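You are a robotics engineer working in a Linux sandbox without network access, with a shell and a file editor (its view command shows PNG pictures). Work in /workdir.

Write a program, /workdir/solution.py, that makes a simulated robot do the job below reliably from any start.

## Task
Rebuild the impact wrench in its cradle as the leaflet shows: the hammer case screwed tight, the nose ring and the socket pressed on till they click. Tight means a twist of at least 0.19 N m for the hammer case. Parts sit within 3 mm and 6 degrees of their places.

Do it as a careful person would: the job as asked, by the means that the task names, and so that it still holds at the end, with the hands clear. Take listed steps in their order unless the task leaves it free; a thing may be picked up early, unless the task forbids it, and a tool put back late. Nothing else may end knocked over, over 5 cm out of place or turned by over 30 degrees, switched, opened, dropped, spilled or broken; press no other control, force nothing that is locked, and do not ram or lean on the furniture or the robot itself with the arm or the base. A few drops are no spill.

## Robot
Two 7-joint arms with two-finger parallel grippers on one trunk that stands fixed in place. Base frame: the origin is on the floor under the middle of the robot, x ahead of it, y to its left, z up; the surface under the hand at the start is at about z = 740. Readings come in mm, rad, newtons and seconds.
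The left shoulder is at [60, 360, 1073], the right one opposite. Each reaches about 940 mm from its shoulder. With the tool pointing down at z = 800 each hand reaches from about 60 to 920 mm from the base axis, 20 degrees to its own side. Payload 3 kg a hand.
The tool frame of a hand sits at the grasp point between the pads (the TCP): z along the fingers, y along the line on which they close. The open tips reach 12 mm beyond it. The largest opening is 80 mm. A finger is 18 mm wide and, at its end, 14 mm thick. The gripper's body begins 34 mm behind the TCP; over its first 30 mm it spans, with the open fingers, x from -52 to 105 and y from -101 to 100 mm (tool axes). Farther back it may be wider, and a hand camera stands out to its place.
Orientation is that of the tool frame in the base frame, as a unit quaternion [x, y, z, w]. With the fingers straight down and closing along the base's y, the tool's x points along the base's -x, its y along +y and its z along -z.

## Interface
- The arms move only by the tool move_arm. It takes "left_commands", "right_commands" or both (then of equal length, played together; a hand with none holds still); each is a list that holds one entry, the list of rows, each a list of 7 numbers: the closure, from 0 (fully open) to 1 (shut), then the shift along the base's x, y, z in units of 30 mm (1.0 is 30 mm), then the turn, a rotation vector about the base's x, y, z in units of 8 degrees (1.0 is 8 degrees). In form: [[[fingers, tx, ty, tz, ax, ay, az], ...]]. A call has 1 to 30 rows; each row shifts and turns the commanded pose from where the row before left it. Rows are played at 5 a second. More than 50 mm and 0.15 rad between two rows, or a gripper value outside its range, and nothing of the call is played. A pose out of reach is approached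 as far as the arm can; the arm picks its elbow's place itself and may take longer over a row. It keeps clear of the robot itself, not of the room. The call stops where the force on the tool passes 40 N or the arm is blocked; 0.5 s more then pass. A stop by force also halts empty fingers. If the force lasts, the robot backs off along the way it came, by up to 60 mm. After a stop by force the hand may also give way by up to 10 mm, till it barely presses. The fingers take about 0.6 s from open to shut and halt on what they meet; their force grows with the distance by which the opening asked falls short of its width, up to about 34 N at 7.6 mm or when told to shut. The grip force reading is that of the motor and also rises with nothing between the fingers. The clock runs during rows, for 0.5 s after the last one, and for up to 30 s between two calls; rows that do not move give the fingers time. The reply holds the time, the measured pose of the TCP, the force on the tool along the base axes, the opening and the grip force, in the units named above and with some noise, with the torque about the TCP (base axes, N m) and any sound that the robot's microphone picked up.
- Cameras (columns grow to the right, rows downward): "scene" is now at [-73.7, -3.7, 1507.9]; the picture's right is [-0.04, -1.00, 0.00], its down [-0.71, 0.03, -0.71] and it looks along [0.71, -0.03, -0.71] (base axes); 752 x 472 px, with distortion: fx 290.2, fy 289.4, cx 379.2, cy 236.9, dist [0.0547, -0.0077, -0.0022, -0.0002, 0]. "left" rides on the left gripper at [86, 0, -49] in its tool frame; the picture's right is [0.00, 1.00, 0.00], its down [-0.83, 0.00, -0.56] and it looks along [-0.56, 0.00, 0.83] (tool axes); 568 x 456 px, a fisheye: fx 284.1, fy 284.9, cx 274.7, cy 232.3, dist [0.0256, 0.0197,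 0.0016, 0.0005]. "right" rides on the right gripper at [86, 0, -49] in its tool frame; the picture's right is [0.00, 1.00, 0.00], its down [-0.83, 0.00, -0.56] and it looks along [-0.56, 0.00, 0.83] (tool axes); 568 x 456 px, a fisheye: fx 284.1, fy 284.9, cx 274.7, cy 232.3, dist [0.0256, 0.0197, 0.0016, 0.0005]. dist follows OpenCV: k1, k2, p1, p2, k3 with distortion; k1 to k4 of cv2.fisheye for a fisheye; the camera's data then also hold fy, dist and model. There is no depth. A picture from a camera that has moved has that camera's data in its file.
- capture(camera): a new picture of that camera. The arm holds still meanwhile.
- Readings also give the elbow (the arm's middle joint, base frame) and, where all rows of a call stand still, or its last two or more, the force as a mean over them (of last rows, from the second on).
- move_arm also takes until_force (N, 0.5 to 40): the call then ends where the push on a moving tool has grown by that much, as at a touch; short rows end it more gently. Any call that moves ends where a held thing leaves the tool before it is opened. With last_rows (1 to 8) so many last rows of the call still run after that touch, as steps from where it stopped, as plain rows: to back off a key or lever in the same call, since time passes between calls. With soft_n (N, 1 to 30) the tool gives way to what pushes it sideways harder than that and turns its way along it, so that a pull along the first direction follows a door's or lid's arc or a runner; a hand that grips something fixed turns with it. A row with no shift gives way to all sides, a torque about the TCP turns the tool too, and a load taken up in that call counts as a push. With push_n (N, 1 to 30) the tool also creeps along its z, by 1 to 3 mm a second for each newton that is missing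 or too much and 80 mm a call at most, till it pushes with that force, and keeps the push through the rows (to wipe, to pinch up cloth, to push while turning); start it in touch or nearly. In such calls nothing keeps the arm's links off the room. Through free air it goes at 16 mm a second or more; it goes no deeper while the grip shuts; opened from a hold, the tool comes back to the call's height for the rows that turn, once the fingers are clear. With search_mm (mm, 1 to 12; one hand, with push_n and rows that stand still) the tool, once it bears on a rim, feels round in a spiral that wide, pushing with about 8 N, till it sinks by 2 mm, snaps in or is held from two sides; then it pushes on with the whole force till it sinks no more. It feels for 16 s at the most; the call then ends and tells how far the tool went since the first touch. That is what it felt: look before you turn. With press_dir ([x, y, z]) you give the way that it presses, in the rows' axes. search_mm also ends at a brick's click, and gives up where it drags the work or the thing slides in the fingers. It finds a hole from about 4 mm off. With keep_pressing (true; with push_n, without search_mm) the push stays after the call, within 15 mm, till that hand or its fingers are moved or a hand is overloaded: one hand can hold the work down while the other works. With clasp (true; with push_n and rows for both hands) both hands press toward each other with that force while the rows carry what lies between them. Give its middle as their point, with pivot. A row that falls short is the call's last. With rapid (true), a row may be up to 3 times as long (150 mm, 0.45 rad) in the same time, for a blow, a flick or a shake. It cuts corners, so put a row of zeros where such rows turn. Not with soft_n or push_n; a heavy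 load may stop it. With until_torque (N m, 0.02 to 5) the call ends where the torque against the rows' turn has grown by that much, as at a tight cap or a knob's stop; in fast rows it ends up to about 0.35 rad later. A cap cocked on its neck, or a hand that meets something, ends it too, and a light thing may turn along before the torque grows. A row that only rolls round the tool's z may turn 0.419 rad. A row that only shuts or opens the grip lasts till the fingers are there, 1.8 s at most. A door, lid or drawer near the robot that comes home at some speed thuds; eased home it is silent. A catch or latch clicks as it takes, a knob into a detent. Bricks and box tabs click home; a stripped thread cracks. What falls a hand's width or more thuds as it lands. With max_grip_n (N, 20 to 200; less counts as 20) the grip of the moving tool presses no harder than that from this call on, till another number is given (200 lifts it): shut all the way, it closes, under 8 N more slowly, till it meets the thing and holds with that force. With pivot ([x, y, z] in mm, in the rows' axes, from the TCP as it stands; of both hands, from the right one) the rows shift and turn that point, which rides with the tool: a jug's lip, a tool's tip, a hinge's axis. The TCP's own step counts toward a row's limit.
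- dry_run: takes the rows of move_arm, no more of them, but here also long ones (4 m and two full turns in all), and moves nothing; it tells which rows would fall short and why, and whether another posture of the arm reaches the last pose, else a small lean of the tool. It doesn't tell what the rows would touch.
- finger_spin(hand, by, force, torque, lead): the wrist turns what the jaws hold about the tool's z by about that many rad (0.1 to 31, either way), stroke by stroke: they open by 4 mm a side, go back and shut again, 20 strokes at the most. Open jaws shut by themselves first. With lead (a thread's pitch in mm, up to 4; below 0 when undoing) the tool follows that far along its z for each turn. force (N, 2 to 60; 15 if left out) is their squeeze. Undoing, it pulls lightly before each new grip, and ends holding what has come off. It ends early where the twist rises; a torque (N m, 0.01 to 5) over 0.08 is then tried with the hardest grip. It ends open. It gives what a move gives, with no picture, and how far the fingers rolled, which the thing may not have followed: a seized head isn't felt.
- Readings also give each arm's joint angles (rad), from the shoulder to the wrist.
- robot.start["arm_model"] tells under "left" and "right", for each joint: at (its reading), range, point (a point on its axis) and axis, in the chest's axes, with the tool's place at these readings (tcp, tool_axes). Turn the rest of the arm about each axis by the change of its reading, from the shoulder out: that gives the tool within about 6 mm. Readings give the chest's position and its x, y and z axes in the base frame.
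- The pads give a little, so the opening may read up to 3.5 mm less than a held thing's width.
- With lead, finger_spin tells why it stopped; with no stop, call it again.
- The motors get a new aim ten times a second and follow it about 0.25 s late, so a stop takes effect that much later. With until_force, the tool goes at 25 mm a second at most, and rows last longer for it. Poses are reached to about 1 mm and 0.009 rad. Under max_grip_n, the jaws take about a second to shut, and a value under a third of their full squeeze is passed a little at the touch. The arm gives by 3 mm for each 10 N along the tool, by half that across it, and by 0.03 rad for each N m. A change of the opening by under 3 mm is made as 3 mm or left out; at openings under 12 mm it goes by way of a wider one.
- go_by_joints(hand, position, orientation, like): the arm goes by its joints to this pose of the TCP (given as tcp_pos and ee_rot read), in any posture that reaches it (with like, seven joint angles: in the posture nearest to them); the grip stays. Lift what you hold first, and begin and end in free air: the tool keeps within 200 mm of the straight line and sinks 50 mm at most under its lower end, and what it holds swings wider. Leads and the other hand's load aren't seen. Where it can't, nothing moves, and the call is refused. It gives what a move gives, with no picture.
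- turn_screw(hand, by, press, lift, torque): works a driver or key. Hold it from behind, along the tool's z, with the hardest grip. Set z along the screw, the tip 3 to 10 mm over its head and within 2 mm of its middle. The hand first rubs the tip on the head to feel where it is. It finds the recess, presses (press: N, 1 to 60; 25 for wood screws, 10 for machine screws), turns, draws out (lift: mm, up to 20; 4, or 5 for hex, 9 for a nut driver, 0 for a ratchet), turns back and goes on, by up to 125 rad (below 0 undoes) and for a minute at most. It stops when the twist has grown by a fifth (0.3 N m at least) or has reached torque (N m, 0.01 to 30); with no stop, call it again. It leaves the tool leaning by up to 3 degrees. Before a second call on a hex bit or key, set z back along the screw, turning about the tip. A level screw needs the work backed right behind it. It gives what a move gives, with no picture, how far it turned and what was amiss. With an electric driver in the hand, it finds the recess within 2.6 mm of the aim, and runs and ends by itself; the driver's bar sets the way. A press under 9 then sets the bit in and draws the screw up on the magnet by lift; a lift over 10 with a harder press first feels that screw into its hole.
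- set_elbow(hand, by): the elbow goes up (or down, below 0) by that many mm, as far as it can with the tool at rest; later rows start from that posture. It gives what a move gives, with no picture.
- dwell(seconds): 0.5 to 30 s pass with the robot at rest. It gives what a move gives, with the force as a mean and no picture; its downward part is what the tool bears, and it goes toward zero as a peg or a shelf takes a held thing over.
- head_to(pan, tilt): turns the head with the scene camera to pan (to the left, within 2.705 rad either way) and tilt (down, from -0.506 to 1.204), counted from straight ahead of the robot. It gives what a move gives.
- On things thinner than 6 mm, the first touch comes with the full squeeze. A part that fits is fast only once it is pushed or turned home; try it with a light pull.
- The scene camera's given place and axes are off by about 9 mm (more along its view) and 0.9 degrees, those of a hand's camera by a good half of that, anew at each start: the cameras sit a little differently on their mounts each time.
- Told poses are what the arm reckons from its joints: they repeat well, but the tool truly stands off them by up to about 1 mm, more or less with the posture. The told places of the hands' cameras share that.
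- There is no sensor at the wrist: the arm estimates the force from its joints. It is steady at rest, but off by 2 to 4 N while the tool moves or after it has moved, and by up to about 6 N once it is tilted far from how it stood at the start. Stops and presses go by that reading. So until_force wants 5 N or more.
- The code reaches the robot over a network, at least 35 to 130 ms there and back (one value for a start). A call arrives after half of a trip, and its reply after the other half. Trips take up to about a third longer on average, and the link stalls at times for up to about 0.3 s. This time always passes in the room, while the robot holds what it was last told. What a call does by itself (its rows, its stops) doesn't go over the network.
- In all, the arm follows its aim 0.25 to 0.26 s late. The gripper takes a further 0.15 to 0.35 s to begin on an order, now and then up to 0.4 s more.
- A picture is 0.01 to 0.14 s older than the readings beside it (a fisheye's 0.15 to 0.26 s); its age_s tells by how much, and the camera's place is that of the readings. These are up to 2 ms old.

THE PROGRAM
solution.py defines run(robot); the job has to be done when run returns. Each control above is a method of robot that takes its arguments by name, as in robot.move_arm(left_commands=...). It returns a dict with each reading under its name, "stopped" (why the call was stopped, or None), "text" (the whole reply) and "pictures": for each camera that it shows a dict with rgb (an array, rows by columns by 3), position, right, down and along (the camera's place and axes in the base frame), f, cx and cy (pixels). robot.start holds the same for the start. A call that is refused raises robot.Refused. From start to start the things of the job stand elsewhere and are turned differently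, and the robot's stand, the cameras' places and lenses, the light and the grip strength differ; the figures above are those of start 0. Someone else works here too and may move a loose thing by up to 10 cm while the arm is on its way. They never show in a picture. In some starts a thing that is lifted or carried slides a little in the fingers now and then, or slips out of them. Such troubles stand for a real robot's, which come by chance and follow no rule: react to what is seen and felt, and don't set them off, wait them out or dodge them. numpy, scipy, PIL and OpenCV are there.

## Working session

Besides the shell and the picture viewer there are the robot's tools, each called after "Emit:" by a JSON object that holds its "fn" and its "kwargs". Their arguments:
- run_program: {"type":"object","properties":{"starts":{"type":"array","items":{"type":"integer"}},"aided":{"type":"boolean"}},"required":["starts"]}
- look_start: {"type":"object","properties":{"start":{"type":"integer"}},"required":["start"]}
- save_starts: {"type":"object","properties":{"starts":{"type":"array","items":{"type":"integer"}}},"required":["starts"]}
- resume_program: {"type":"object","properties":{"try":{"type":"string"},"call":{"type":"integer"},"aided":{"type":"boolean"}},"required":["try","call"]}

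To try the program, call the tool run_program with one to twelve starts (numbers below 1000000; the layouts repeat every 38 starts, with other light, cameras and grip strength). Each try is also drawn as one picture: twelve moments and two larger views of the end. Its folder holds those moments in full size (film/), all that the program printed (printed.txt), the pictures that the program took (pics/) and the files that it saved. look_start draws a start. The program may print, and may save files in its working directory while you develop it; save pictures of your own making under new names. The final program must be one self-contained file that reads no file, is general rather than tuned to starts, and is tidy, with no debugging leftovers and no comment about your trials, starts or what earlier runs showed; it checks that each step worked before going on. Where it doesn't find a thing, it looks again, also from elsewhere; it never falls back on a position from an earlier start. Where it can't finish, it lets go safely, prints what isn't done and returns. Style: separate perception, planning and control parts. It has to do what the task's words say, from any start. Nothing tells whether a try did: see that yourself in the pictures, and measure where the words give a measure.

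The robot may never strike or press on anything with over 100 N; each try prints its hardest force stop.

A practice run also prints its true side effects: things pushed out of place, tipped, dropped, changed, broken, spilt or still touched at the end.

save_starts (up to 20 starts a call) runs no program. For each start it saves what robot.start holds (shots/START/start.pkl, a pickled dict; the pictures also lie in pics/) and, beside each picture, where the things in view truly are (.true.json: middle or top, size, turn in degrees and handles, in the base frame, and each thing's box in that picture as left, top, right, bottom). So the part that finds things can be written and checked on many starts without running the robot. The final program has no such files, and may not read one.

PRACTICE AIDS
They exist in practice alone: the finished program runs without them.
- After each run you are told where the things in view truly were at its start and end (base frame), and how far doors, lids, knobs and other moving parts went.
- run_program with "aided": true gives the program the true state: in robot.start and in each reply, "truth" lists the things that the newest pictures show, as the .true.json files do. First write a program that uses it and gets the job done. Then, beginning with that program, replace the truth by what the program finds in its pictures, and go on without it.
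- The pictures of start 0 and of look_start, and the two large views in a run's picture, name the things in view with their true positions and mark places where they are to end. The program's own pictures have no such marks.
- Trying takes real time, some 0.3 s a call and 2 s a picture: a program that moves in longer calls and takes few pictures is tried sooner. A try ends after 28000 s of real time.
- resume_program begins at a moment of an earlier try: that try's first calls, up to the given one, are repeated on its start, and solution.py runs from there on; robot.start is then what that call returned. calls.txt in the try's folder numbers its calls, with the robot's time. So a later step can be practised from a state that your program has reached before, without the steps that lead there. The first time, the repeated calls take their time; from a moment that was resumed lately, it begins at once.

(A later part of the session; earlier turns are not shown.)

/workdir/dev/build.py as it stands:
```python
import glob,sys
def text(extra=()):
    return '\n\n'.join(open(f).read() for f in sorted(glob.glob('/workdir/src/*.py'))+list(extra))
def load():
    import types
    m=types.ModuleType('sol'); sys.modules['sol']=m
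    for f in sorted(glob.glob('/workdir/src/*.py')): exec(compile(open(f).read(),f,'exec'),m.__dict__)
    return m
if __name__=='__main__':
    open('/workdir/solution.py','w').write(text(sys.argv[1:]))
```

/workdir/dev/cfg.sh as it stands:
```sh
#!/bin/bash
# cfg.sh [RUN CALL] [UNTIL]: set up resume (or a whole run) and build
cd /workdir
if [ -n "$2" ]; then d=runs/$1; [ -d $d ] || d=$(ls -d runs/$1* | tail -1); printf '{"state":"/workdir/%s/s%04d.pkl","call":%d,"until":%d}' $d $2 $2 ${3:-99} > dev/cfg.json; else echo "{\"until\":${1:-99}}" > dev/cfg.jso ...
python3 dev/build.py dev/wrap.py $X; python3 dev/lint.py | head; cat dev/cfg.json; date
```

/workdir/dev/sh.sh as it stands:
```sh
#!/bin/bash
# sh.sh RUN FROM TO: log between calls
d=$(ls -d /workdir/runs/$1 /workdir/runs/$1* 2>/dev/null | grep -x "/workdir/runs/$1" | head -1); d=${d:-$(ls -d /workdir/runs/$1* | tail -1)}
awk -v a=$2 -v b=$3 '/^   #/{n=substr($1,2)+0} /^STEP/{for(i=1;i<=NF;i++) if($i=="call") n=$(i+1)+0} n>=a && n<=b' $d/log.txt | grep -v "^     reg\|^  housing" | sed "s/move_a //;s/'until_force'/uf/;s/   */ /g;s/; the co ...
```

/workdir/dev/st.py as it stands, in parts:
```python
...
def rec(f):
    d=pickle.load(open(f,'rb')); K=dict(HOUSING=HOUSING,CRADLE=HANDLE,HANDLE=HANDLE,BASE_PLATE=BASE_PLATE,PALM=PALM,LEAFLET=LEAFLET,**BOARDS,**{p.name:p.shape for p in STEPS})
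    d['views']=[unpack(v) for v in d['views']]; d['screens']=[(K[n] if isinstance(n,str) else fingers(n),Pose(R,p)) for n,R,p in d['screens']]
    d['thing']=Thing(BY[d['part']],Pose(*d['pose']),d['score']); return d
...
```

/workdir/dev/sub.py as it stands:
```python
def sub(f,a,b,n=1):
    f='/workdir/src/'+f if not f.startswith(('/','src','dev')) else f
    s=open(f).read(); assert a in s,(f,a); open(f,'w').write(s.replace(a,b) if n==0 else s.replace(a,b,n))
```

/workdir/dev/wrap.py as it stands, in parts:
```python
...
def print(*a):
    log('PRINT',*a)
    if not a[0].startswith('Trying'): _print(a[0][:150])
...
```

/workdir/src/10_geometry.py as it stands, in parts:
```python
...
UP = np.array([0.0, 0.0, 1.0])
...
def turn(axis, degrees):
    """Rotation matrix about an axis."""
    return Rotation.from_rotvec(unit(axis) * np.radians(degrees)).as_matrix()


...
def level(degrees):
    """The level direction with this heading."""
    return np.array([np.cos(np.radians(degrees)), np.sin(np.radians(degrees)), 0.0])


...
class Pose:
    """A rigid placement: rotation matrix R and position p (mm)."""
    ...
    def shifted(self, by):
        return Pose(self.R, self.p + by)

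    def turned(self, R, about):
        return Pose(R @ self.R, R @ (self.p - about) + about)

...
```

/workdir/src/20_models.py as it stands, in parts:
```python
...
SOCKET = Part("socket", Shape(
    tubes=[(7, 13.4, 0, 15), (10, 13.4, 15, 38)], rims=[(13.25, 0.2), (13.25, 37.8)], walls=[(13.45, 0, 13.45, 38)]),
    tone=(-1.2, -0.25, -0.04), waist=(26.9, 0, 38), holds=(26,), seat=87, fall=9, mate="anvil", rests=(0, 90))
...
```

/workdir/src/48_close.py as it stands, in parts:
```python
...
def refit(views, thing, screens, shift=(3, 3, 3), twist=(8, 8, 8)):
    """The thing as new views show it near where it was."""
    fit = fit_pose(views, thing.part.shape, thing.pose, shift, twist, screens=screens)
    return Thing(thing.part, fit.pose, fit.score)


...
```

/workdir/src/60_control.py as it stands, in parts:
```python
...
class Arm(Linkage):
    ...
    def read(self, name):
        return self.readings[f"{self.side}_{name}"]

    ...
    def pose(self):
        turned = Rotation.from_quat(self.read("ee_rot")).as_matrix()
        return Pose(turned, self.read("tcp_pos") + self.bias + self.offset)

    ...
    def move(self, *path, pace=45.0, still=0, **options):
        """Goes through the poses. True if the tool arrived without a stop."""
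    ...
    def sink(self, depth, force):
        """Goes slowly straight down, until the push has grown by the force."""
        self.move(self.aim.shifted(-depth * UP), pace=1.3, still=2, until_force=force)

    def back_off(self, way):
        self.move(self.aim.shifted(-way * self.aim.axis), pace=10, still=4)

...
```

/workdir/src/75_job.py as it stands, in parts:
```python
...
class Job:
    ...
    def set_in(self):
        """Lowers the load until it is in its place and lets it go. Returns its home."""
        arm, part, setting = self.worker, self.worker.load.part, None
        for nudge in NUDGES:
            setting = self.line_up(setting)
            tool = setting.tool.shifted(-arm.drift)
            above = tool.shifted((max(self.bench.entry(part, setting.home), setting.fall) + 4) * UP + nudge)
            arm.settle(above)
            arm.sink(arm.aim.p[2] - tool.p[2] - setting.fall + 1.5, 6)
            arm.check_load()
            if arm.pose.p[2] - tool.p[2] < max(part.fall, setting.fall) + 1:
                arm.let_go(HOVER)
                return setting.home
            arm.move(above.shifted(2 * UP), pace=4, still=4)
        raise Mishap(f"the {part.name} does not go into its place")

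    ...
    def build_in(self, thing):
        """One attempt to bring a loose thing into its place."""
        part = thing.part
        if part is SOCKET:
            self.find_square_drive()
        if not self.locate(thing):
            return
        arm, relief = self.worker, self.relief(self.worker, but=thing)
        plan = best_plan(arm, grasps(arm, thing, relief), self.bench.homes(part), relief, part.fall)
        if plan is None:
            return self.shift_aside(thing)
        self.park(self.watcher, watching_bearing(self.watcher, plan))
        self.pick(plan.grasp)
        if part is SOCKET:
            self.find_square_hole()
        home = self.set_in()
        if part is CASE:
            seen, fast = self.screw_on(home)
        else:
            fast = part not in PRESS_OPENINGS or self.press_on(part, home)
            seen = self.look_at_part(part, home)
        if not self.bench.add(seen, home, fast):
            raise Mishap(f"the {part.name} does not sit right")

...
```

View /workdir/pics/a.png

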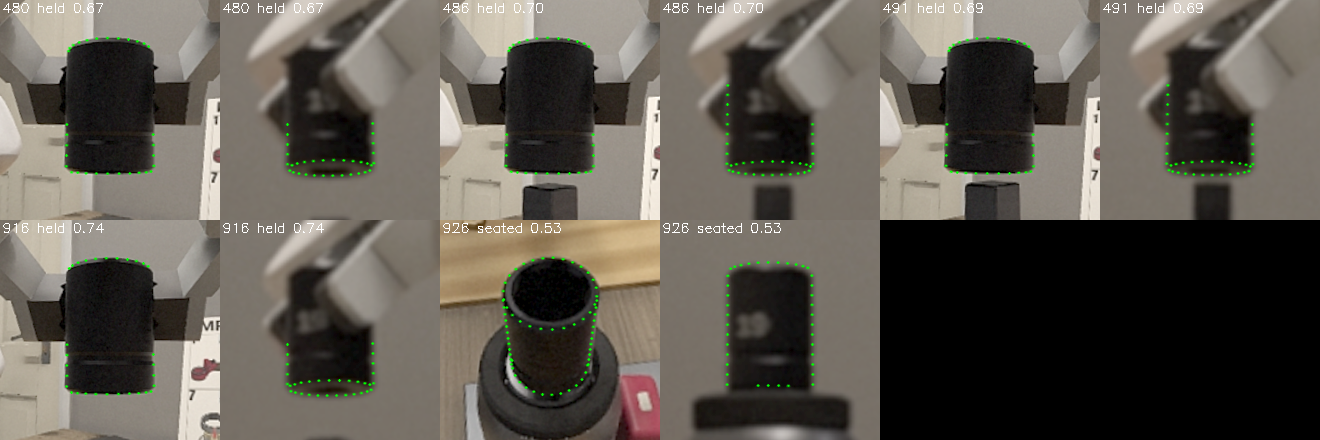

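```bash
cd /workdir/dev && cat > t60.py <<'E'
from st import *
import sys,re
for a in sys.argv[1:]:
  for r in sorted(glob.glob(f'/workdir/runs/{a}')):
    log=open(r+'/log.txt',errors='ignore').read()
    fin=re.findall(r'\n (socket|nose ring|hammer case) \[(.*?)\]',log)
    print(r[-11:],[(n[:4],np.array(p.split(),float)[:2]) for n,p in fin])
    for f in sorted(glob.glob(r+'/v*_drive.pkl'))[::2]:
        d=rec(f); th=d['thing']; pr=Pose(*d['prior'])
        w=refit(d['views'],th,d['screens'],(3,3,.3),(.1,.1,6))
        print('   prior',pr.p,'fit',th.pose.p-pr.p,f'{th.pose.yaw:.1f} {th.score:.2f}','wide',w.pose.p-pr.p,f'{w.pose.yaw:.1f} {w.score:.2f}')
E
python3 t60.py '037_*'; cd ..; cat src/30_view.py | sed -n '/def fit_pose/,$p'
```

```text
037_start29 [('hamm', array([665.31,  -0.4 ])), ('nose', array([664.87,  -1.06])), ('sock', array([665.37,  -1.45]))]
   prior [665.96  -0.85 871.61] fit [-0.09 -0.19 -0.19] 86.8 0.45 wide [-0.08 -0.21 -0.29] 87.2 0.45
037_start33 [('hamm', array([665.58,   0.34])), ('nose', array([665.36,   0.1 ])), ('sock', array([665.73,   0.55]))]
   prior [665.92   1.73 872.02] fit [ 0.3  -0.33  0.11] 87.8 0.48 wide [ 0.3  -0.36  0.21] 87.9 0.49
   prior [666.26   1.46 872.23] fit [ 0.02 -0.2   0.05] 87.3 0.44 wide [-0.01 -0.67  0.04] 86.4 0.41
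   prior [666.26   1.12 872.36] fit [-0.07  0.02  0.15] 82.2 0.47 wide [-0.08  0.02  0.31] 82.0 0.48
   prior [666.33   1.19 872.6 ] fit [-0.08 -0.14  0.09] 75.3 0.46 wide [-0.09 -0.17  0.18] 74.7 0.46
   prior [666.06   0.79 872.83] fit [-0.29 -0.37  0.14] 71.3 0.46 wide [-0.37 -0.6   0.3 ] 71.7 0.47
037_start38 [('hamm', array([664.45,   0.67])), ('nose', array([663.89,  -0.25])), ('sock', array([663.59,   0.24]))]
   prior [663.56   0.96 871.78] fit [ 0.24 -0.26  0.19] 89.7 0.45 wide [ 0.23 -0.44  0.38] 89.5 0.45
037_start40 [('hamm', array([666.71,   0.05])), ('nose', array([666.01,  -0.66])), ('sock', array([666.68,  -0.43]))]
   prior [666.52  -0.1  871.38] fit [-0.05 -0.11  0.1 ] 85.0 0.43 wide [-0.14 -0.14  0.18] 85.8 0.43
037_start42 [('hamm', array([664.28,   0.01])), ('nose', array([663.87,  -0.81])), ('sock', array([664.26,  -0.38]))]
   prior [663.3   -0.63 871.85] fit [0.54 0.41 0.06] 87.1 0.47 wide [0.59 0.48 0.04] 86.7 0.47
   prior [663.82  -0.22 872.  ] fit [-0.06  0.04 -0.02] 84.3 0.49 wide [-0.03  0.04 -0.03] 86.2 0.48
037_start43 [('hamm', array([665.2 ,   0.53])), ('nose', array([664.82,  -0.5 ])), ('sock', array([665.28,   0.44]))]
   prior [664.67   1.25 871.2 ] fit [ 0.1   0.14 -0.01] 90.0 0.44 wide [ 0.28  0.09 -0.05] 88.9 0.44
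037_start45 [('hamm', array([665.03,  -0.49])), ('nose', array([664.73,  -1.08])), ('sock', array([664.81,  -0.99]))]
   prior [665.08  -1.49 871.41] fit [-0.15  0.26  0.15] 84.3 0.49 wide [-0.16  0.57  0.35] 85.2 0.51
037_start46 [('hamm', array([664.98,  -0.12])), ('nose', array([664.5 ,  -1.08])), ('sock', array([665.17,   0.06]))]
   prior [664.77   0.65 871.75] fit [ 0.04 -0.29  0.16] 92.4 0.50 wide [-0.03 -0.36  0.3 ] 91.0 0.51
def fit_pose(views, shape, start, shift=(9, 9, 9), twist=(30, 30, 30), axes=np.eye(3), screens=(),
             reaches=(5, 4, 3, 2, 1.5, 1.5), step=1.5, expected=None):
    """Moves the shape from start until its edges lie on the pictures' edges.

    shift (mm) and twist (degrees) tell how far, along axes, it may be from the expected pose.
    """
    expected = expected or start
    middle = shape.middle
    frame = np.kron(np.eye(2), axes.T)
    prior = frame.T @ np.diag(1 / np.r_[shift, np.radians(twist)] ** 2) @ frame
    pose, score = start, 0.0
    for reach in reaches:
        about, rows, gaps, clear = pose(middle), [], [], []
        for view in views:
            points, pixels, normals = visible_edges(view, shape, pose, step, screens)
            if len(points):
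                gap, strength = view.edge_offsets(pixels, normals, reach)
                rates = pixel_rates(view, points, pixels, normals)
                rows.append(np.c_[rates, np.cross(points - about, rates)])
                gaps.append(gap)
                clear.append(strength)
        if not rows:
            return Fit(pose, 0.0)
        rows, gaps, clear = np.vstack(rows), np.concatenate(gaps), np.concatenate(clear)
        off = np.r_[about - expected(middle), Rotation.from_matrix(pose.R @ expected.R.T).as_rotvec()]
        move = np.zeros(6)
        for width in (0.6 * reach, 0.4 * reach, 0.3 * reach):
            weight = clear / (1 + ((gaps - rows @ move) / width) ** 2) ** 2
            weighted = rows.T * weight
            move = np.linalg.solve(weighted @ rows + prior, weighted @ gaps - prior @ off)
        pose = pose.turned(Rotation.from_rotvec(move[3:]).as_matrix(), about).shifted(move[:3])
        score = float(np.mean(clear * np.exp(-((gaps - rows @ move) / 0.9) ** 2)))
    return Fit(pose, score / shape.clarity)
```

```bash
cd /workdir && cat dev/sub.py && cat > /tmp/e.py <<'E'
import sys; sys.path.insert(0,'/workdir/dev')
from sub import sub
sub('60_control.py','''    def back_off(self, way):''','''    def wiggle(self, middle, force):
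        """Presses down while it turns to and fro, and circles a little, about the upright through a point."""
        path = [self.aim.turned(turn(UP, angle), middle).shifted(0.7 * level(bearing))
                for angle, bearing in ((4, 0), (8, 90), (0, 180), (-8, 270), (-4, 0))]
        self.move(*path, self.aim, pace=2.5, still=2, push_n=force, press_dir=(-UP).tolist())

    def back_off(self, way):''')
sub('75_job.py','''            arm.sink(arm.aim.p[2] - tool.p[2] - setting.fall + 1.5, 6)
''','''            arm.sink(arm.aim.p[2] - tool.p[2] - setting.fall + 1.5, 6)
            if part is SOCKET and arm.pose.p[2] - tool.p[2] > part.fall:
                arm.wiggle(setting.home.p, 8)
''')
E
python3 /tmp/e.py; dev/cfg.sh 037_start33 454 | grep -v attr
```

```text
def sub(f,a,b,n=1):
    f='/workdir/src/'+f if not f.startswith(('/','src','dev')) else f
    s=open(f).read(); assert a in s,(f,a); open(f,'w').write(s.replace(a,b) if n==0 else s.replace(a,b,n))
{"state":"/workdir/runs/037_start33/s0454.pkl","call":454,"until":99}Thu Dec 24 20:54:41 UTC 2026
```

Emit:
{"fn": "resume_program", "kwargs": {"try": "037_start33", "call": 454}}

```text
start 33: the program ran to its end; ended at 1246 s after 38 calls; force stops 0; side effects: none; picture: runs/038_start33/film.png
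truly, at the start (base frame, mm): copper wound stator middle [631.0, 354.0, 765.0], turned -156.0 degrees; magnet rotor middle [870.0, 264.0, 752.0], turned 87.0 degrees; bearing plate middle [709.0, 142.0, 751.0], turned 87.0 degrees; planet carrier middle [605.0, 168.0, 758.0], turned 50.0 degrees; brass planet gear middle [775.0, 335.0, 758.0], turned -90.0 degrees; brass planet gear middle [785.0, 295.0, 758.0], turned -90.0 degrees; brass planet gear middle [775.0, 257.0, 758.0], turned -90.0 degrees; ring gear middle [821.0, 182.0, 756.0], turned -8.0 degrees; cam shaft middle [720.0, 297.0, 774.0], turned -123.0 degrees; brass spring seat middle [630.0, -200.0, 761.0], turned -90.0 degrees; blue spring middle [592.0, -253.0, 760.0], turned 165.0 degrees; impact hammer middle [599.0, -346.0, 764.0], turned -29.0 degrees; winged anvil middle [789.0, -199.0, 770.0], turned -89.0 degrees; white thrust washer middle [697.0, -262.0, 758.0], turned -90.0 degrees; hammer case middle [705.0, -105.0, 769.0], turned 90.0 degrees; rubber nose ring middle [775.0, -290.0, 754.0], turned 32.0 degrees
truly, at the end (base frame, mm): hammer case middle [666.0, 0.0, 852.0], turned -50.0 degrees; rubber nose ring middle [666.0, 0.0, 894.0], turned 63.0 degrees; black nut socket middle [667.0, 0.0, 920.0], turned 177.0 degrees; hammer parts board middle [699.0, -264.0, 751.0], turned -90.0 degrees; motor parts board middle [700.0, 265.0, 751.0], turned -90.0 degrees; stripped wrench body middle [734.0, 0.0, 805.0], turned -90.0 degrees; service cradle middle [740.0, 0.0, 767.0], turned -90.0 degrees; wrench leaflet middle [1036.0, -93.0, 873.0], turned -76.0 degrees
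The wrench is rebuilt.
```

```bash
cd /workdir && dev/sh.sh 038_start33 476 500 260
```

```text
 #476 l2 [605.1 120.7 1012.5] F[3.4 0.7 -0.1] w79.9 E353,1367 q1.1,1.0 
 #477 l10 [655.1 166.7 890.6] F[2.8 0. -1. ] w79.9 E349,1318 q0.8,0.7 
 held socket [604.98 0.96 999.59] t63.2@-90 y-75.0 s0.54
 slid [0.46 0.05 0.09] [0.02 -1.56 -0.34]
 square socket [604.98 0.96 999.59] t63.2@-90 y-75.0 s0.54
 square [-36.98 0.75]
 #478 r22 [666.5 1.1 957.1] F[1.9 -3. -1.1] w27.5 E-256,1318 q0.4,-0.2 
 held socket [666.06 1.54 932.02] t0.6@61 y-3.4 s0.72
 slid [0.29 -0.1 -0.1 ] [0.02 0.57 -0.53]
 #481 r5 [665.3 1.3 944.4] F[2.2 -3.2 -2. ] w27.5 E-257,1311 q0.4,-0.2 
 #482 r4 [667.1 0.4 944.3] F[1.1 -3.5 -2.4] w27.5 E-258,1310 q0.3,-0.2 
 #483 r17 {uf: 6} [666.7 0.9 939.4] F[0.3 -3.8 -0.9] w27.5 E-257,1308 q0.3,-0.2 stopped in row 8 (right hand): touch 
 #484 r26 {'push_n': 8, 'press_dir': [-0.0, -0.0, -1.0]} [665.5 -0.4 931.9] F[-3.3 -6.2 6.2] w27.5 E-257,1305 q0.3,-0.2 
 #485 r4 [665.3 -0.6 932.1] F[1.4 -2.6 -1.3] w32.6 E-258,1305 q0.3,-0.2 
 #486 r10 [637.7 -18.3 963.6] F[1.7 -2.4 -1.3] w32.6 E-276,1335 q0.3,-0.2 
 #487 r14 [669. 2.2 965.2] F[0.7 0.4 1.2] w7.0 E-232,1289 q0.0,1.1 
 #488 r25 {uf: 33} [670. 3.1 950.8] F[-3.8 -1.4 26.9] w7.0 E-230,1283 q0.0,1.0 {'heard': 'snap'}
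 , tilt: [0.052, 0.761] | heard: snap
 #489 r10 [666.6 1.5 985.1] F[0.7 0.4 -1.5] w7.0 E-236,1295 q0.0,1.1 
 seated socket [665.72 1.08 902.24] t0.2@85 y-3.4 s0.58
 off [-0.83 -0.39 -0.16]
PRINT The wrench is rebuilt.
 #492 r13 [655.2 -165.6 888.6] F[2. -1.7 -0.8] w80.1 E-345,1318 q0.8,0.7 
END call 492 t=647s cpu=8
stack 
 stator [664.35 0.72 787.98] t0.2 
 rotor [665.13 0.87 799.9 ] t0.3 
 bearing plate [664.39 1.1 811.5 ] t0.6 
 planet carrier [665.51 1.36 827.01] t0.3 
 planet gear [677.9 1.22 826.25] t0.0 
 planet gear [659.04 11.41 826.21] t0.0 
 planet gear [659.82 -9.19 826.68] t0.0 
 ring gear [665.37 0.77 823.87] t0.1 
 cam shaft [665.54 1.46 856.63] t0.2 
 spring seat [665.97 0.78 840.69] t0.0 
 spring [666.01 1.56 851.48] t0.0 
 hammer [666.41 1.59 864.42] t0.4 
 anvil [666.4 1.4 893.77] t0.5 
 thrust washer [666.48 0.96 881. ] t0.1 
 hammer case [665.58 0.34 853.47] t0.9 
 nose ring [665.36 0.1 895.7 ] t0.2 
 socket [665.73 1.16 921.24] t0.2
```

```bash
cd /workdir && python3 - <<'E'
import sys; sys.path.insert(0,'/workdir/dev')
from sub import sub
sub('75_job.py','''            if part is SOCKET and arm.pose.p[2] - tool.p[2] > part.fall:
''','''            if part is SOCKET:
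''')
E
dev/sh.sh 037_start29 82 96 200;  dev/sh.sh 037_start42 385 404 200; dev/sh.sh 037_start46 256 270 200
```

```text
STEP 3 planet carrier call 82 t=486s cpu=132
 #83 l17 [560.2 224.1 828.4] F[-0.6 -0.8 -1.4] w79.7 E283,1341 q0.2,0.5 
 #85 l19 [560.3 224.4 828.5] F[-0.6 1.6 -1.4] w79.7 E314,1342 q-0.0,0.5 
 rec planet [564.66 223.88 747.92] t24.2@178 y-124.0 s0.66
 plan cost 8.9 grasp [559.46 224.04 759.47] lean 24 yaw -2 home [664.45 0.51 816.62] t0.0@0 y-119.9 fall 0.0
 #87 l18 [538.9 223.9 804.2] F[-0.7 0.1 -0.1] w50.9 E264,1325 q0.4,-0.3 
 reach_f planet [566.1 223.77 747.92] t24.2@178 y-124.0 s0.67
 #89 l15 {uf: 8} [560.3 223.2 759.1] F[-1.1 1.9 2.1] w50.6 E261,1287 q0.3,-0.3 
 #90 l4 [559.5 222.7 759.4] F[-1.1 0.2 0.3] w45.1 E260,1287 q0.3,-0.3 stopped in row 1 (left hand): the force on the tool passed its limit at 40 N (the readings are from after the stop) 
 #91 l5 [560.4 222.7 759.7] F[0.3 0.6 -0.9] w36.8 E260,1288 q0.3,-0.3 
 #92 l17 [664.8 1. 859. ] F[-0.7 0.5 -0.8] w36.8 E177,1249 q0.3,0.9 
 held planet [663.74 1.73 846.04] t0.5@48 y-118.9 s0.52
 slid [1.22 -0.09 -0.37] [0.13 0.47 -1.17]
 #95 l5 [666.1 -0.1 847.2] F[0.3 2.1 -0.1] w36.8 E175,1243 q0.3,0.9 
 #96 l18 {uf: 6} [666.2 0.3 829.8] F[1.9 -0.6 2.2] w36.8 E169,1233 q0.4,0.8 
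 #385 r4 [537.3 -116. 755.9] F[1.8 1.4 2.8] w27.7 E-232,1290 q2.0,0.2 
 #386 r16 [604.5 -24.9 1012. ] F[0.4 0.9 -0.7] w27.7 E-247,1349 q0.2,1.0 
 #387 l10 [605.4 60.3 1011.4] F[4.1 0.9 3.6] w79.8 E445,1323 q0.7,0.6 
 #391 l2 [605.3 120.6 1011.8] F[3.9 -0.7 2.4] w79.8 E467,1331 q0.7,0.7 
 #392 l10 [655. 166.6 889.2] F[2.9 -0.4 2.4] w79.8 E431,1295 q0.3,0.6 
 held socket [604.33 -2.37 998.75] t64.9@-90 y-89.5 s0.52
 slid [1.59 0.15 -0.03] [-0.01 -0.18 -0.5 ]
 square socket [604.33 -2.37 998.75] t64.9@-90 y-89.5 s0.52
 square [-1.28 0.66]
 #393 r30 [664. -1.9 957.4] F[3.8 2.8 0.9] w27.7 E-241,1304 q1.6,1.0 
 #394 r1 [664. -1.9 957.4] F[3.8 2.7 0.9] w27.7 E-241,1304 q1.6,1.0 
 held socket [664.9 -6.65 927.78] t11.3@90 y85.1 s0.72
 slid [-5.05 0.04 -0.92] [-0.05 -11.29 -0.47]
 MISHAP the socket cannot be set in as it is held
PRINT Trying again: the socket cannot be set in as it is held.
STEP 16 socket call 396 t=1089s cpu=174 DOUBT
 #397 r26 [536.5 -115.8 775. ] F[2.2 2.2 -1.2] w27.7 E-194,1299 q1.4,0.2 
 #398 r16 {uf: 5} [536.7 -116.3 760.7] F[1.9 2.6 0.3] w27.7 E-191,1290 q1.5,0.2 stopped in row 12 (right hand): touch 
 #399 r4 [536.6 -116.3 760.6] F[1.2 2.8 -0.1] w32.7 E-191,1289 q1.5,0.2 
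 #400 r9 [526.1 -129. 808.1] F[2.1 1.3 -0.5] w32.7 E-216,1326 q1.3,0.2 
 #401 r14 [663.2 1.1 1006.1] F[0.2 0.5 -0.3] w80.2 E-157,1276 q0.6,1.2 
 #403 r22 [663.1 1.4 1006.4] F[0.3 0.2 -1.9] w80.2 E-196,1295 q0.3,1.2 
STEP 16 socket call 404 t=1105s cpu=175
 #257 r13 [579.2 -230. 920.5] F[2.1 -0.2 -0.1] w80.0 E-313,1369 q0.1,0.7 
 #259 r16 [601. -58.6 921. ] F[1.5 -1.3 0.1] w80.0 E-265,1334 q0.0,0.8 
 #261 r14 [688.1 -95. 921.2] F[-0.5 -1.3 -0.8] w80.0 E-284,1296 q-0.1,0.9 
 SEARCH right ['hammer']
 board [700.16 -264.7 739.8 ] t0.0@55 y0.1 s0.59
 found hammer [654. -502. 754.] t1 s0.68
STEP 11 hammer call 262 t=731s cpu=144
 #263 r23 [633.4 -497.4 830.8] F[1.4 0.8 -2.9] w80.0 E-398,1320 q0.1,0.2 
 NO ROUTE [-0.15 0.46 -0.07 2.24 0.12 0.18 -0.33] [633.84 -497.47 831.61] t165.0@-13 y-27.0 [654.02 -502.31 834.35] t180.0@0 y-126.9 (array([-0.23, 0.53, -0. , 1.99, 0. , 0.63, 1.33]), np.float64(1.76
 MISHAP there is no way
 #265 r17 [604.9 -240. 983.8] F[1.1 -0.5 -1.3] w80.0 E-337,1376 q-0.0,0.9 
 #266 r25 [654.4 -501.6 833.9] F[1.2 0.4 -0.9] w80.0 E-364,1299 q0.3,0.7 
 rec hammer [653.91 -502.43 740.02] t0.0@127 y71.5 s0.67
 plan cost 2.8 grasp [653.91 -502.43 758.02] lean 0 yaw -98 home [664.25 0.84 849.38] t0.0@0 y-89.8 fall 1.1
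 #268 r8 [654.2 -502.7 807.2] F[1.7 0.5 -0.4] w60.1 E-362,1285 q0.3,0.6 
 reach_f hammer [654.14 -502.56 740.02] t0.0@76 y71.5 s0.67
 #270 r15 {uf: 8} [654.3 -502.5 757.7] F[1.5 -0.4 -1.2] w60.1 E-365,1256 q0.4,0.5 
```

```bash
cd /workdir && cat src/50_space.py src/55_plan.py
```

```text
# ======================================================================
# Planning: free room and the arms' postures
# ======================================================================

HOVER = 50.0


def tool_axes(yaw=0.0, lean=0.0):
    """The tool pointing down, then leaning its tip away from the camera's side, then turned."""
    return turn(UP, yaw) @ turn((0, 1, 0), -lean) @ np.diag([-1.0, 1.0, -1.0])


def camera_at(point, yaw=0.0, lean=0.0):
    """The tool's pose that puts its camera at a point."""
    R = tool_axes(yaw, lean)
    return Pose(R, point - R @ NOMINAL_MOUNT.p)


def lean_of(tool):
    return angle_between(tool.axis, -UP)


class Relief:
    """What is in an arm's way: the heights of all things on a grid of 1 mm, the wall, and poses that have failed."""

    CORNER, SIZE = np.array([200, -900]), np.array([1000, 1800])

    def __init__(self, solids, wall_y, base=None, barred=()):
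        self.wall_y, self.barred = wall_y, barred
        self.top = np.full(self.SIZE, TABLE, np.float32) if base is None else base.top.copy()
        for shape, pose in solids:
            points = pose(shape.fine_skin)
            np.maximum.at(self.top, self._cells(points), points[:, 2].astype(np.float32))
        self._widened = {}

    def _cells(self, points):
        return tuple(np.clip(np.rint(points[:, :2] - self.CORNER).astype(int), 0, self.SIZE - 1).T)

    def heights(self, points, margin):
        """The top of whatever is within margin (sideways) of each point."""
        if margin not in self._widened:
            self._widened[margin] = cv2.dilate(self.top, disc(margin))
        return self._widened[margin][self._cells(points)]

    def gap(self, points, margin):
        """How far the points may sink before one is within margin of something."""
        return float(np.min(points[:, 2] - self.heights(points, margin)))

    def hand_gap(self, tool, opening, margin=2):
        """How far the hand may sink; the body keeps more distance than the fingers."""
        return min(self.gap(tool(fingers(opening).skin), margin), self.gap(tool(PALM.coarse_skin), margin + 5) - 3)

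    def bars(self, tool):
        """Whether a pose is like one that has failed, at or a little before that one."""
        return any(np.trace(tool.R.T @ other.R) > 2.88 and np.linalg.norm((tool.p - other.p)[:2])
                   < 15 + 50 * np.linalg.norm(tool.axis[:2]) for other in self.barred)

    def raised(self, tool, clearance=14):
        """The pose, lifted until the open hand is well clear."""
        return tool.shifted(max(0.0, clearance - self.hand_gap(tool, 80, 14)) * UP)


class Linkage:
    """An arm's joints, after the robot's own model of them. A posture is a row of seven angles."""

    # The underside of a ball that is as thick as the links.
    BELLY = 55 * np.array([-UP] + [share * level(a) - drop * UP for share, drop in ((0.8, 0.6), (1, 0))
                                   for a in range(0, 360, 45)])

    def __init__(self, side, model, chest):
        self.side, self.outward = side, np.array([0.0, SIDES[side], 0.0])
        self.rest, self.limits, self.axes = (np.array(model[key]) for key in ("at", "range", "axis"))
        self.points = np.add(model["point"], chest)
        self.rest_tool = Pose(np.array(model["tool_axes"]).T, np.add(model["tcp"], chest))
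        self.shoulder = self.points[0]

    def wrist_turn(self, tool):
        """The tool's yaw, counted on from the middle of the wrist's range, and how far it is from there."""
        middle = heading(tool.p - 150 * tool.axis - self.shoulder) - 45 * SIDES[self.side]
        yaw = heading(-(swing(tool.axis, -UP) @ tool.R)[:, 0])
        return middle + wrap(yaw - middle), abs(wrap(yaw - middle))

    def may_reach(self, tool):
        """A quick guess whether the arm is long enough and the wrist turns far enough."""
        wrist = tool.p - 207 * tool.axis - self.shoulder
        along = wrist @ tool.axis
        stretch = np.hypot(along, np.linalg.norm(wrist - along * tool.axis) - 88)
        return 260 < stretch < 710 and self.wrist_turn(tool)[1] < 160

    def frames(self, postures):
        """For each posture: the tool's axes and place, and a point and the direction of each joint's axis."""
        R, shift, points, axes = np.tile(np.eye(3), (len(postures), 1, 1)), 0, [], []
        for point, axis, angles in zip(self.points, self.axes, (postures - self.rest).T):
            points.append(R @ point + shift)
            axes.append(R @ axis)
            R = R @ Rotation.from_rotvec(np.outer(angles, axis)).as_matrix()
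            shift = points[-1] - R @ point
        return R @ self.rest_tool.R, R @ self.rest_tool.p + shift, np.array(points), np.array(axes)

    def solve(self, postures, tool, rounds=4, roll=1.0):
        """The postures, brought to a pose by the least turning, as the arm does it; and which of them got there."""
        ease = np.r_[np.ones(6), roll]
        for _ in range(rounds):
            R, p, points, axes = self.frames(postures)
            miss = np.c_[(tool.p - p) / 300, Rotation.from_matrix(tool.R @ R.transpose(0, 2, 1)).as_rotvec()]
            rates = np.dstack([np.cross(axes, p - points) / 300, axes]).transpose(1, 0, 2) * ease[:, None]
            step = (rates @ np.linalg.solve(rates.transpose(0, 2, 1) @ rates + 1e-3 * np.eye(6), miss[..., None]))[..., 0]
            postures = postures + ease * step / np.maximum(1, np.linalg.norm(step, axis=1) / 0.5)[:, None]
        return postures, np.linalg.norm(miss, axis=1) < 0.01

    def follow(self, posture, path):
        """The postures that the arm takes by itself along a path of poses."""
        postures = [posture[None]]
        for pose in path:
            postures.append(self.solve(postures[-1], pose)[0])
        return np.vstack(postures[1:])

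    def strain(self, postures, relief):
        """How awkward each posture is; infinite at a joint's end, or with a link too near a thing or the wall."""
        R, p, points, axes = self.frames(postures)
        elbow, wrist = points[3], points[4]
        forearm = ((0, 0), (0, 75), (95, 0), (95, 75), (190, 35), (290, 0))
        middles = np.array([p - 207 * R[..., 2], elbow + 55 * axes[3], elbow - 55 * axes[3]]
                           + [wrist + SIDES[self.side] * (back * axes[4] - bulge * axes[5]) for back, bulge in forearm])
        links = (middles[:, :, None] + self.BELLY).transpose(1, 0, 2, 3).reshape(len(p), -1, 3)
        gap = (links[..., 2] - relief.heights(links.reshape(-1, 3), 16).reshape(len(p), -1)).min(1)
        to_wall = np.minimum(links[..., 1].min(1), p[:, 1] + (R[:, 1] @ PALM.coarse_skin.T).min(1)) - relief.wall_y
        room = np.minimum(postures - self.limits[:, 0], self.limits[:, 1] - postures)
        usable = (gap > 12) & (to_wall > 10) & (room.min(1) > 0.12) & (postures[:, 3] > 0.72)
        cost = (4 * np.maximum(0.45 - room, 0).sum(1) + 2.5 * axes[3][:, 2] ** 2 + (postures[:, 4] / 3) ** 2
                + np.maximum(50 - to_wall, 0) / 15)
        return np.where(usable & (elbow[:, 2] > self.shoulder[2]), cost, np.inf)

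    def best_posture(self, tool, relief, near=None):
        """The least awkward posture for a pose and for drawing back from it, rather one close to near; its strain."""
        azimuth = np.radians(heading(tool.p - 150 * tool.axis - self.shoulder)) * self.axes[0, 2]
        wrists = ((0, 0.9), (0, -0.2), (1.2, 0.8), (-1.2, 0.8), (2.2, 0.5), (-2.2, 0.5))
        seeds = np.array([(azimuth - 0.55 * swivel, 0.7, swivel, 1.7, *wrist, -0.8)
                          for swivel, wrist in product((0, 0.6, -0.6, 1.2, -1.2), wrists)])
        postures, met = self.solve(seeds, tool, 12, roll=10)
        middle = self.limits.mean(1)
        postures = middle + np.radians(wrap(np.degrees(postures - middle)))
        drawn_back = self.solve(postures, tool.shifted(-HOVER * tool.axis), 3)[0]
        strain = np.where(met, self.strain(np.r_[postures, drawn_back], relief).reshape(2, -1).max(0), np.inf)
        best = np.argmin(strain + (0 if near is None else 0.1 * np.linalg.norm(postures - near, axis=1)))
        return postures[best], strain[best]


@dataclass
class Route:
    """Poses to go through in straight lines; after the first, a swing by the joints through (pose, posture) stops."""
    path: list
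    stops: list = ()


def straight_route(arm, goal, relief):
    """A route in straight lines on which the hand and its load pass over everything."""
    start, riders = arm.aim, arm.riders
    first, last = (arm.wrist_turn(tool)[0] for tool in (start, goal))
    count = 1 + int(max(np.linalg.norm((goal.p - start.p)[:2]) / 24, abs(last - first) / 7.5,
                        angle_between(start.axis, goal.axis) / 6))
    poses = []
    for share in np.linspace(0, 1, count + 1):
        lean = swing(-UP, unit(start.axis + share * (goal.axis - start.axis)))
        poses.append(Pose(lean @ tool_axes(first + share * (last - first)), start.p + share * (goal.p - start.p)))
    heights = np.array([pose.p[2] + max(0.0, arm.clearance - relief.gap(pose(riders), 16)) for pose in poses])
    heights = np.minimum(np.maximum.accumulate(heights), np.maximum.accumulate(heights[::-1])[::-1])
    return Route([Pose(pose.R, (*pose.p[:2], z)) for pose, z in zip(poses, heights)] + [goal])


def joint_route(arm, goal, posture, relief):
    """The lowest route that rises, swings into the posture by the joints and sinks; or None."""
    riders = arm.riders
    for rises in sorted(product((0, 25, 55, 90, 130, 180), repeat=2), key=sum):
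        tops = [end.shifted(rise * UP) for end, rise in zip((arm.aim, goal), rises)]
        first, last = (arm.follow(angles, [top] * 2)[-1] for angles, top in zip((arm.posture, posture), tops))
        between = np.linspace(first, last, 1 + 18 * (1 + int(np.abs(last - first).max() / 1.2)))
        R, p, _, _ = arm.frames(between)
        points = (riders @ R.transpose(0, 2, 1) + p[:, None]).reshape(-1, 3)
        if relief.gap(points, 16) > arm.clearance + 6 and stays_usable(arm.strain(between, relief)):
            stops = [(Pose(R[k], p[k]), between[k]) for k in range(18, len(between) - 1, 18)]
            return Route([tops[0], goal], stops + [(tops[1], last)])
    return None


def stays_usable(strains):
    """Whether a row of postures, which may begin with unusable ones, soon is usable and stays so."""
    usable = np.isfinite(strains)
    return usable[min(usable.argmax(), len(usable) // 3):].all()


def plan_route(arm, goal, final, relief):
    """A route to goal that leaves the arm in a good posture for going on to final; None if there is none."""
    posture, least = arm.best_posture(final, relief, arm.posture)
    straight = straight_route(arm, goal, relief)
    strains = arm.strain(arm.follow(arm.posture, straight.path + [final]), relief)
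    straight = straight if stays_usable(strains) else None
    if straight and strains[-1] < least + 0.6 or np.isinf(least):
        return straight
    return joint_route(arm, goal, posture, relief) or straight
# ======================================================================
# Planning: grasps and places
# ======================================================================

# The angles between the tool and a part's axis at which the part may be taken.
SLANTS = [0] + [sign * angle for angle in (10, 20, 30, 38, 45, 52, 60) for sign in (1, -1)]
WIDE_SLANTS = [0] + [sign * angle for angle in (20, 45, 60, 75, 90, 105, 120, 135) for sign in (1, -1)]


@dataclass
class Option:
    """A pose of the tool and what speaks against it."""
    tool: Pose
    cost: float


def easiest(arm, options, relief, to_beat=np.inf):
    """The cheapest option once the arm's strain is added to its cost, or None."""
    best = None
    for option in sorted(options, key=lambda option: option.cost)[:16]:
        if option.cost < to_beat:
            option.cost += arm.best_posture(option.tool, relief)[1]
        if option.cost < to_beat:
            best, to_beat = option, option.cost
    return best


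@dataclass
class Grasp(Option):
    """Where the tool goes to take a thing, how that then is in the tool's frame, and the opening."""
    thing: Thing
    load: Thing
    opening: float


def pad_contact(part, tool, half_width=9):
    """The length of the part's waist that lies between the pads, with the tool in the part's frame."""
    _, low, high = part.waist
    points = tool.local(np.arange(low + 0.25, high, 0.5)[:, None] * UP)
    return 0.5 * np.sum((np.abs(points[:, 0]) < half_width) & (points[:, 2] > -7) & (points[:, 2] < FINGERTIP - 1))


def fouls(load):
    """Whether the hand would touch a load anywhere but with its pads."""
    shape, pose = load.solid
    return (shape.distance(pose.local(fingers(load.width + 2).skin)).min() < 0.3
            or PALM.distance(pose(shape.skin)).min() < 1.5)


def blocked(tool, opening, relief):
    """Whether the hand would touch something at a pose or on its way there."""
    return min(relief.hand_gap(tool.shifted(-way * tool.axis), opening) for way in (0, 8, 20, 40)) < 0.1


def make_grasp(arm, thing, pose, tool, spare, relief):
    """The grasp at a tool pose, drawn back as far as the surroundings ask; None if it would not hold."""
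    def way_back(clearance):
        return max(0.0, clearance - gap) / -tool.axis[2]

    part, (width, low, high) = thing.part, thing.part.waist
    opening = min(width + spare, 80)
    gap = min(relief.hand_gap(tool, w) for w in (opening, width))
    ample = pad_contact(part, pose.inv() @ tool.shifted(-way_back(2.4) * tool.axis)) >= 5
    back = way_back(1.4 if ample else 0.4)
    tool = tool.shifted(-back * tool.axis)
    load, contact = Thing(part, tool.inv() @ pose), pad_contact(part, pose.inv() @ tool)
    if contact < min(5, 0.4 * (high - low)) or fouls(load) or blocked(tool, opening, relief):
        return None
    cramped = relief.hand_gap(tool, opening, 6) < -1
    slant, camera_low = angle_between(tool.axis, -pose.axis), tool.R[:, 0] @ pose.axis < 0
    cost = (slant / 15 + camera_low * slant / (2 * width) + lean_of(tool) / 30 + arm.wrist_turn(tool)[1] / 150
            + back / 4 + 8 / contact + 1.5 * cramped + (13 - spare) / 5 + 8 * tool.R[2, 1] ** 2 + 6 * relief.bars(tool))
    return Grasp(tool, cost, thing, load, opening)


def grasps(arm, thing, relief, anyhow=False):
    """The grasps that suit building a thing in, or (anyhow) all that lift it; the cheapest first."""
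    part, found = thing.part, []
    holds = part.holds + tuple(np.arange(part.waist[1] + 7, part.waist[2] - 9, 12)) * anyhow
    for way in [thing] + [thing.upturned] * part.two_way:
        level_roll = heading(way.pose.R.T @ np.cross(UP, way.pose.axis)) - 90
        for roll, slant, hold in product(np.arange(0, 360, 15), WIDE_SLANTS if anyhow else SLANTS, holds):
            tool = way.pose @ Pose(tool_axes(level_roll + roll, slant), hold * UP)
            if lean_of(tool) < 60.5 and arm.may_reach(tool):
                found += [make_grasp(arm, thing, way.pose, tool, spare, relief) for spare in (13, 8)]
    return sorted(filter(None, found), key=lambda grasp: grasp.cost)


def makeshift_grasp(arm, thing, tool, relief):
    """The grasp at a tool pose, wherever the pads meet the thing; None if they would not pinch it squarely."""
    points = tool.local(thing.pose(thing.part.shape.skin))
    points = points[(np.abs(points[:, 0]) < 9) & (points[:, 2] > -7) & (points[:, 2] < FINGERTIP)]
    if not len(points):
        return None
    one, other = (points[across > across.max() - 1.5].mean(0) for across in (points[:, 1], -points[:, 1]))
    (x, y, z), width = (one + other) / 2, round(np.ptp(points[:, 1]))
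    if np.hypot(*(one - other)[::2]) > 3 or abs(y) > 3 or np.hypot(x, z - 2) > 7 or not 6 < width < 70:
        return None
    tool = tool.shifted(y * tool.R[:, 1])
    load = Thing(thing.part, tool.inv() @ thing.pose, width=width)
    if not arm.may_reach(tool) or fouls(load) or any(blocked(tool, width + spare, relief) for spare in (0, 10)):
        return None
    cost = (6 + lean_of(tool) / 30 + arm.wrist_turn(tool)[1] / 150 + np.linalg.norm(load.middle) / 6
            + (relief.hand_gap(tool, width + 10, 5) < 1) + 6 * relief.bars(tool))
    return Grasp(tool, cost, thing, load, width + 10)


def makeshift_grasps(arm, thing, relief):
    """Grasps across any stretch of a thing, or on its two ends, that only serve to move it."""
    axis, height = thing.pose.axis, thing.part.shape.height
    turns = [tool_axes(heading(axis) + yaw, lean) for yaw, lean in product(range(0, 360, 30), range(-60, 61, 5))]
    found = [makeshift_grasp(arm, thing, Pose(R, thing.pose(hold * UP) - back * R[:, 2]), relief)
             for R, hold, back in product(turns, np.arange(height / 2 % 6, height, 6), (0, 4, 8))
             if not 0.12 < abs(R[:, 1] @ axis) < 0.99]
    return list(filter(None, found))


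@dataclass
class Setting(Option):
    """How a held part is set down: its home, and how far above it the fingers let go."""
    home: Pose
    fall: float


def best_setting(arm, load, homes, relief, most_fall, to_beat=np.inf):
    """The cheapest way to bring a load, given in the tool's frame, to one of its homes; or None."""
    found, width = [], load.width
    for home in homes:
        tool = home @ load.pose.inv()
        if lean_of(tool) > 66 or not arm.may_reach(tool):
            continue
        fall = max(0.0, 0.6 - min(relief.hand_gap(tool, opening, 1) for opening in (width + 6, width)))
        if fall <= most_fall:
            cramped = relief.hand_gap(tool.shifted(fall * UP), width + 6, 4) < 0
            backward = max(0.0, tool.axis @ arm.outward) + max(0.0, -tool.axis[0])
            slantwise = abs(wrap(heading(tool.R[:, 1]) - 90 + 50 * SIDES[arm.side], 180))
            cost = fall / 4 + cramped + 5 * backward + slantwise / 60 + arm.wrist_turn(tool)[1] / 100
            found.append(Setting(tool, cost + 6 * relief.bars(tool), home, fall))
    return easiest(arm, found, relief, to_beat)


@dataclass
class Plan:
    """How a thing is taken and set down."""
    grasp: Grasp
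    setting: Setting
    cost: float


def best_plan(arm, options, homes, relief, most_fall):
    """The cheapest way to take a thing by one of these grasps to one of the homes, or None."""
    best, to_beat = None, np.inf
    for grasp in options[:300]:
        if grasp.cost > to_beat - 0.3:
            break
        setting = best_setting(arm, grasp.load, homes, relief, most_fall, to_beat - grasp.cost)
        cost = grasp.cost + setting.cost + arm.best_posture(grasp.tool, relief)[1] if setting else np.inf
        if cost < to_beat:
            best, to_beat = Plan(grasp, setting, cost), cost
    return best


def relocation(arm, thing, places, homes, relief):
    """A plan to one of the places (lists of poses), if possible to one from which it can be built in."""
    options = grasps(arm, thing, relief, anyhow=True) + makeshift_grasps(arm, thing, relief)
    options, fallback = sorted(options, key=lambda grasp: grasp.cost), None
    for poses in places if options else ():
        plan = best_plan(arm, options, poses, relief, 3)
        waiting = plan and at_rest(thing.part, plan.setting.home)
        if plan and best_plan(arm, grasps(arm, waiting, relief), homes, relief, thing.part.fall):
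            return plan
        fallback = fallback or plan
    return fallback


@dataclass
class Shove(Grasp):
    """The open fingers astride a thing, and the shift by which they push it."""
    shift: np.ndarray


def shoves(arm, thing, tool, relief, way=24):
    """The ways to push a thing sideways with the fingers astride it at a tool pose."""
    points = thing.pose(thing.part.shape.skin)
    x, y, z = tool.local(points).T
    bite, between = FINGERTIP - z[np.abs(x) < 9].min(initial=FINGERTIP), y[np.abs(x) < 12]
    if bite < 3 or np.ptp(between) > 73:
        return
    tool, opening = tool.shifted((between.min() + between.max()) / 2 * tool.R[:, 1]), round(np.ptp(between) + 7)
    load = Thing(thing.part, tool.inv() @ thing.pose, width=opening - 2)
    if not arm.may_reach(tool) or blocked(tool, opening, relief) or fouls(load):
        return
    for shift in (way * tool.R[:, 1], -way * tool.R[:, 1]):
        if relief.gap(points + shift, 2) > -2.5 and not any(blocked(tool.shifted(shift / n), opening, relief) for n in (1, 2)):
            crowded = np.mean(relief.heights(points + shift, 25) > points[:, 2].min() + 3)
            cost = 3 * crowded + 4 / bite + np.linalg.norm(load.middle) / 30 + lean_of(tool) / 60
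            yield Shove(tool, cost + arm.wrist_turn(tool)[1] / 300 + relief.bars(tool), thing, load, opening, shift)


def best_shove(arm, thing, relief):
    """The best way to push a thing toward free room, or None."""
    places = [thing.pose(hold * thing.part.shape.height * UP) + rise * UP
              for hold, rise in product((0.25, 0.5, 0.75), (0, 4, 8, 12, 17))]
    tools = [Pose(tool_axes(yaw, lean), place)
             for yaw, lean, place in product(range(0, 360, 15), range(-45, 61, 15), places)]
    return easiest(arm, [shove for tool in tools for shove in shoves(arm, thing, tool, relief)], relief)


def rests(arm, thing, spot, tilt):
    """Poses with this tilt in which a part can wait on a level spot; if it lies, its top is toward the arm."""
    shape, pose = thing.part.shape, thing.pose
    tilted = turn((0, 1, 0), tilt - pose.tilt) @ turn(UP, -heading(pose.axis)) @ pose.R
    yaws = (0, -25, 25, -50, 50) if tilt in thing.part.lying_tilts else range(0, 360, 20)
    turns = [turn(UP, heading(arm.shoulder - spot) + yaw) @ tilted for yaw in yaws]
    return [Pose(R, spot - R @ shape.middle - ((shape.skin - shape.middle) @ R[2]).min() * UP) for R in turns]


def at_rest(part, pose):
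    """A part that was let go on a level place; if it only leans, it has tipped back onto its base."""
    points = pose(part.shape.skin)
    righted = pose.turned(swing(pose.axis, UP), points[points[:, 2].argmin()])
    return Thing(part, righted if pose.tilt < 40 else pose, 0.4)


def viewpoints(arm, thing, relief, screens):
    """Two tool poses that show a thing from close by and from different sides."""
    middle, options = thing.middle, []
    points = thing.pose(thing.part.shape.coarse_skin)
    across = np.cross(UP, arm.shoulder - middle)
    for yaw, lean in product(range(0, 360, 30), (0, 15, 30)):
        tool = Pose(tool_axes(yaw), middle + (50 + 1.1 * thing.part.shape.radius) * UP)
        tool = relief.raised(tool.turned(turn(across, lean), middle))
        eye = tool(NOMINAL_MOUNT.p)
        hidden = np.any([shape.hides(pose.local(points), pose.local(eye)) for shape, pose in screens], 0).mean()
        strain = arm.best_posture(tool, relief)[1] if arm.may_reach(tool) else np.inf
        if np.isfinite(strain):
            cost = 3 * hidden + lean / 30 + strain + arm.wrist_turn(tool)[1] / 150 + np.linalg.norm(eye - middle) / 100
            options.append((tool, eye - middle, cost + 6 * relief.bars(tool)))
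    pairs = [(a[2] + b[2] + abs(angle_between(a[1], b[1]) - 55) / 12, a[0], b[0]) for a, b in combinations(options, 2)]
    return min(pairs, key=lambda pair: pair[0])[1:] if pairs else ()


def station(arm, housing, relief, bearing=0.0):
    """Where an idle hand waits and watches the work; with a bearing, from nearer the robot."""
    tool = camera_at(housing.p + (-10, 0, 66) + 265 * arm.outward, -90 * SIDES[arm.side], 35)
    return relief.raised(tool.turned(turn(UP, bearing * SIDES[arm.side]), housing.p))


def open_air(arm, housing):
    """A pose high over the arm's half of the bench, from which it gets everywhere."""
    return Pose(tool_axes(-45 * SIDES[arm.side]), housing.p + (-60, 0, 170) + 240 * arm.outward)


def showing(arm, held, housing, relief):
    """Poses for a holding hand and for the other one, whose camera then sees the underside of the load."""
    spot = housing.p + (-60, 0, 185)
    tools = [Pose(turn(np.cross(UP, arm.outward), tilt) @ turn(UP, yaw), spot) @ held.inv()
             for tilt, yaw in product((25, 45, 65), range(0, 360, 15))]
    options = [Option(tool, 2 * max(tool.axis @ arm.outward, 0) + lean_of(tool) / 30 + arm.wrist_turn(tool)[1] / 150
                      + 6 * relief.bars(tool)) for tool in tools]
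    holder = easiest(arm, options, relief) or options[0]
    return holder.tool, camera_at(spot - 150 * arm.outward - 30 * UP, 90 * SIDES[arm.side], 55)


def from_above(arm, point, relief, opening):
    """The handiest pose that points straight down at a point."""
    tools = [Pose(tool_axes(yaw), point) for yaw in range(0, 360, 15)]
    return min(tools, key=lambda tool: arm.wrist_turn(tool)[1] - 20 * min(relief.hand_gap(tool, opening), 0))


def watching_bearing(arm, plan):
    """The bearing from which this idle arm sees the part past the fingers that hold it."""
    load, home = plan.grasp.load, plan.setting.home
    eye = plan.setting.tool.local(home.p + 265 * arm.outward + 40 * UP)
    hidden = fingers(load.width).hides(load.pose(load.part.shape.skin), eye, 0.5)
    return 50.0 if hidden.mean() > 0.75 else 0.0


def free_spots(arm, chart, bare, relief, radius, count=3):
    """Level places, bare for some way around, where the arm works with ease."""
    heights = relief.heights(chart.points.reshape(-1, 3), 2).reshape(bare.shape)
    kernel = disc(radius / 2 + 3)
    flat = cv2.dilate(heights, kernel) - cv2.erode(heights, kernel) < 1
    low = np.pad(bare & (heights < TABLE + BOARD_THICKNESS + 1), 1).astype(np.uint8)
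    room = 2 * cv2.distanceTransform(low, cv2.DIST_L2, 5)[1:-1, 1:-1]
    reach = np.linalg.norm((chart.points - arm.shoulder)[..., :2], axis=-1)
    merit = np.minimum(room - radius, 45) - np.abs(reach - 600) / 4 + np.minimum(chart.points[..., 1] - relief.wall_y, 230)
    merit[~flat | (room <= radius)] = -np.inf
    spots = []
    while len(spots) < count and np.isfinite(merit.max()):
        cell = np.unravel_index(merit.argmax(), merit.shape)
        spots.append(np.r_[chart.points[cell][:2], heights[cell]])
        merit[np.linalg.norm(chart.points - chart.points[cell], axis=-1) < 70] = -np.inf
    return spots
```

```bash
cd /workdir && dev/cfg.sh | grep -v attr; df -h /workdir | tail -1; du -sh runs
```

```text
{"until":99}
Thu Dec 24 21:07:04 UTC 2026
/dev/vda        252G   11G   71G  13% /
8.7G	runs
```

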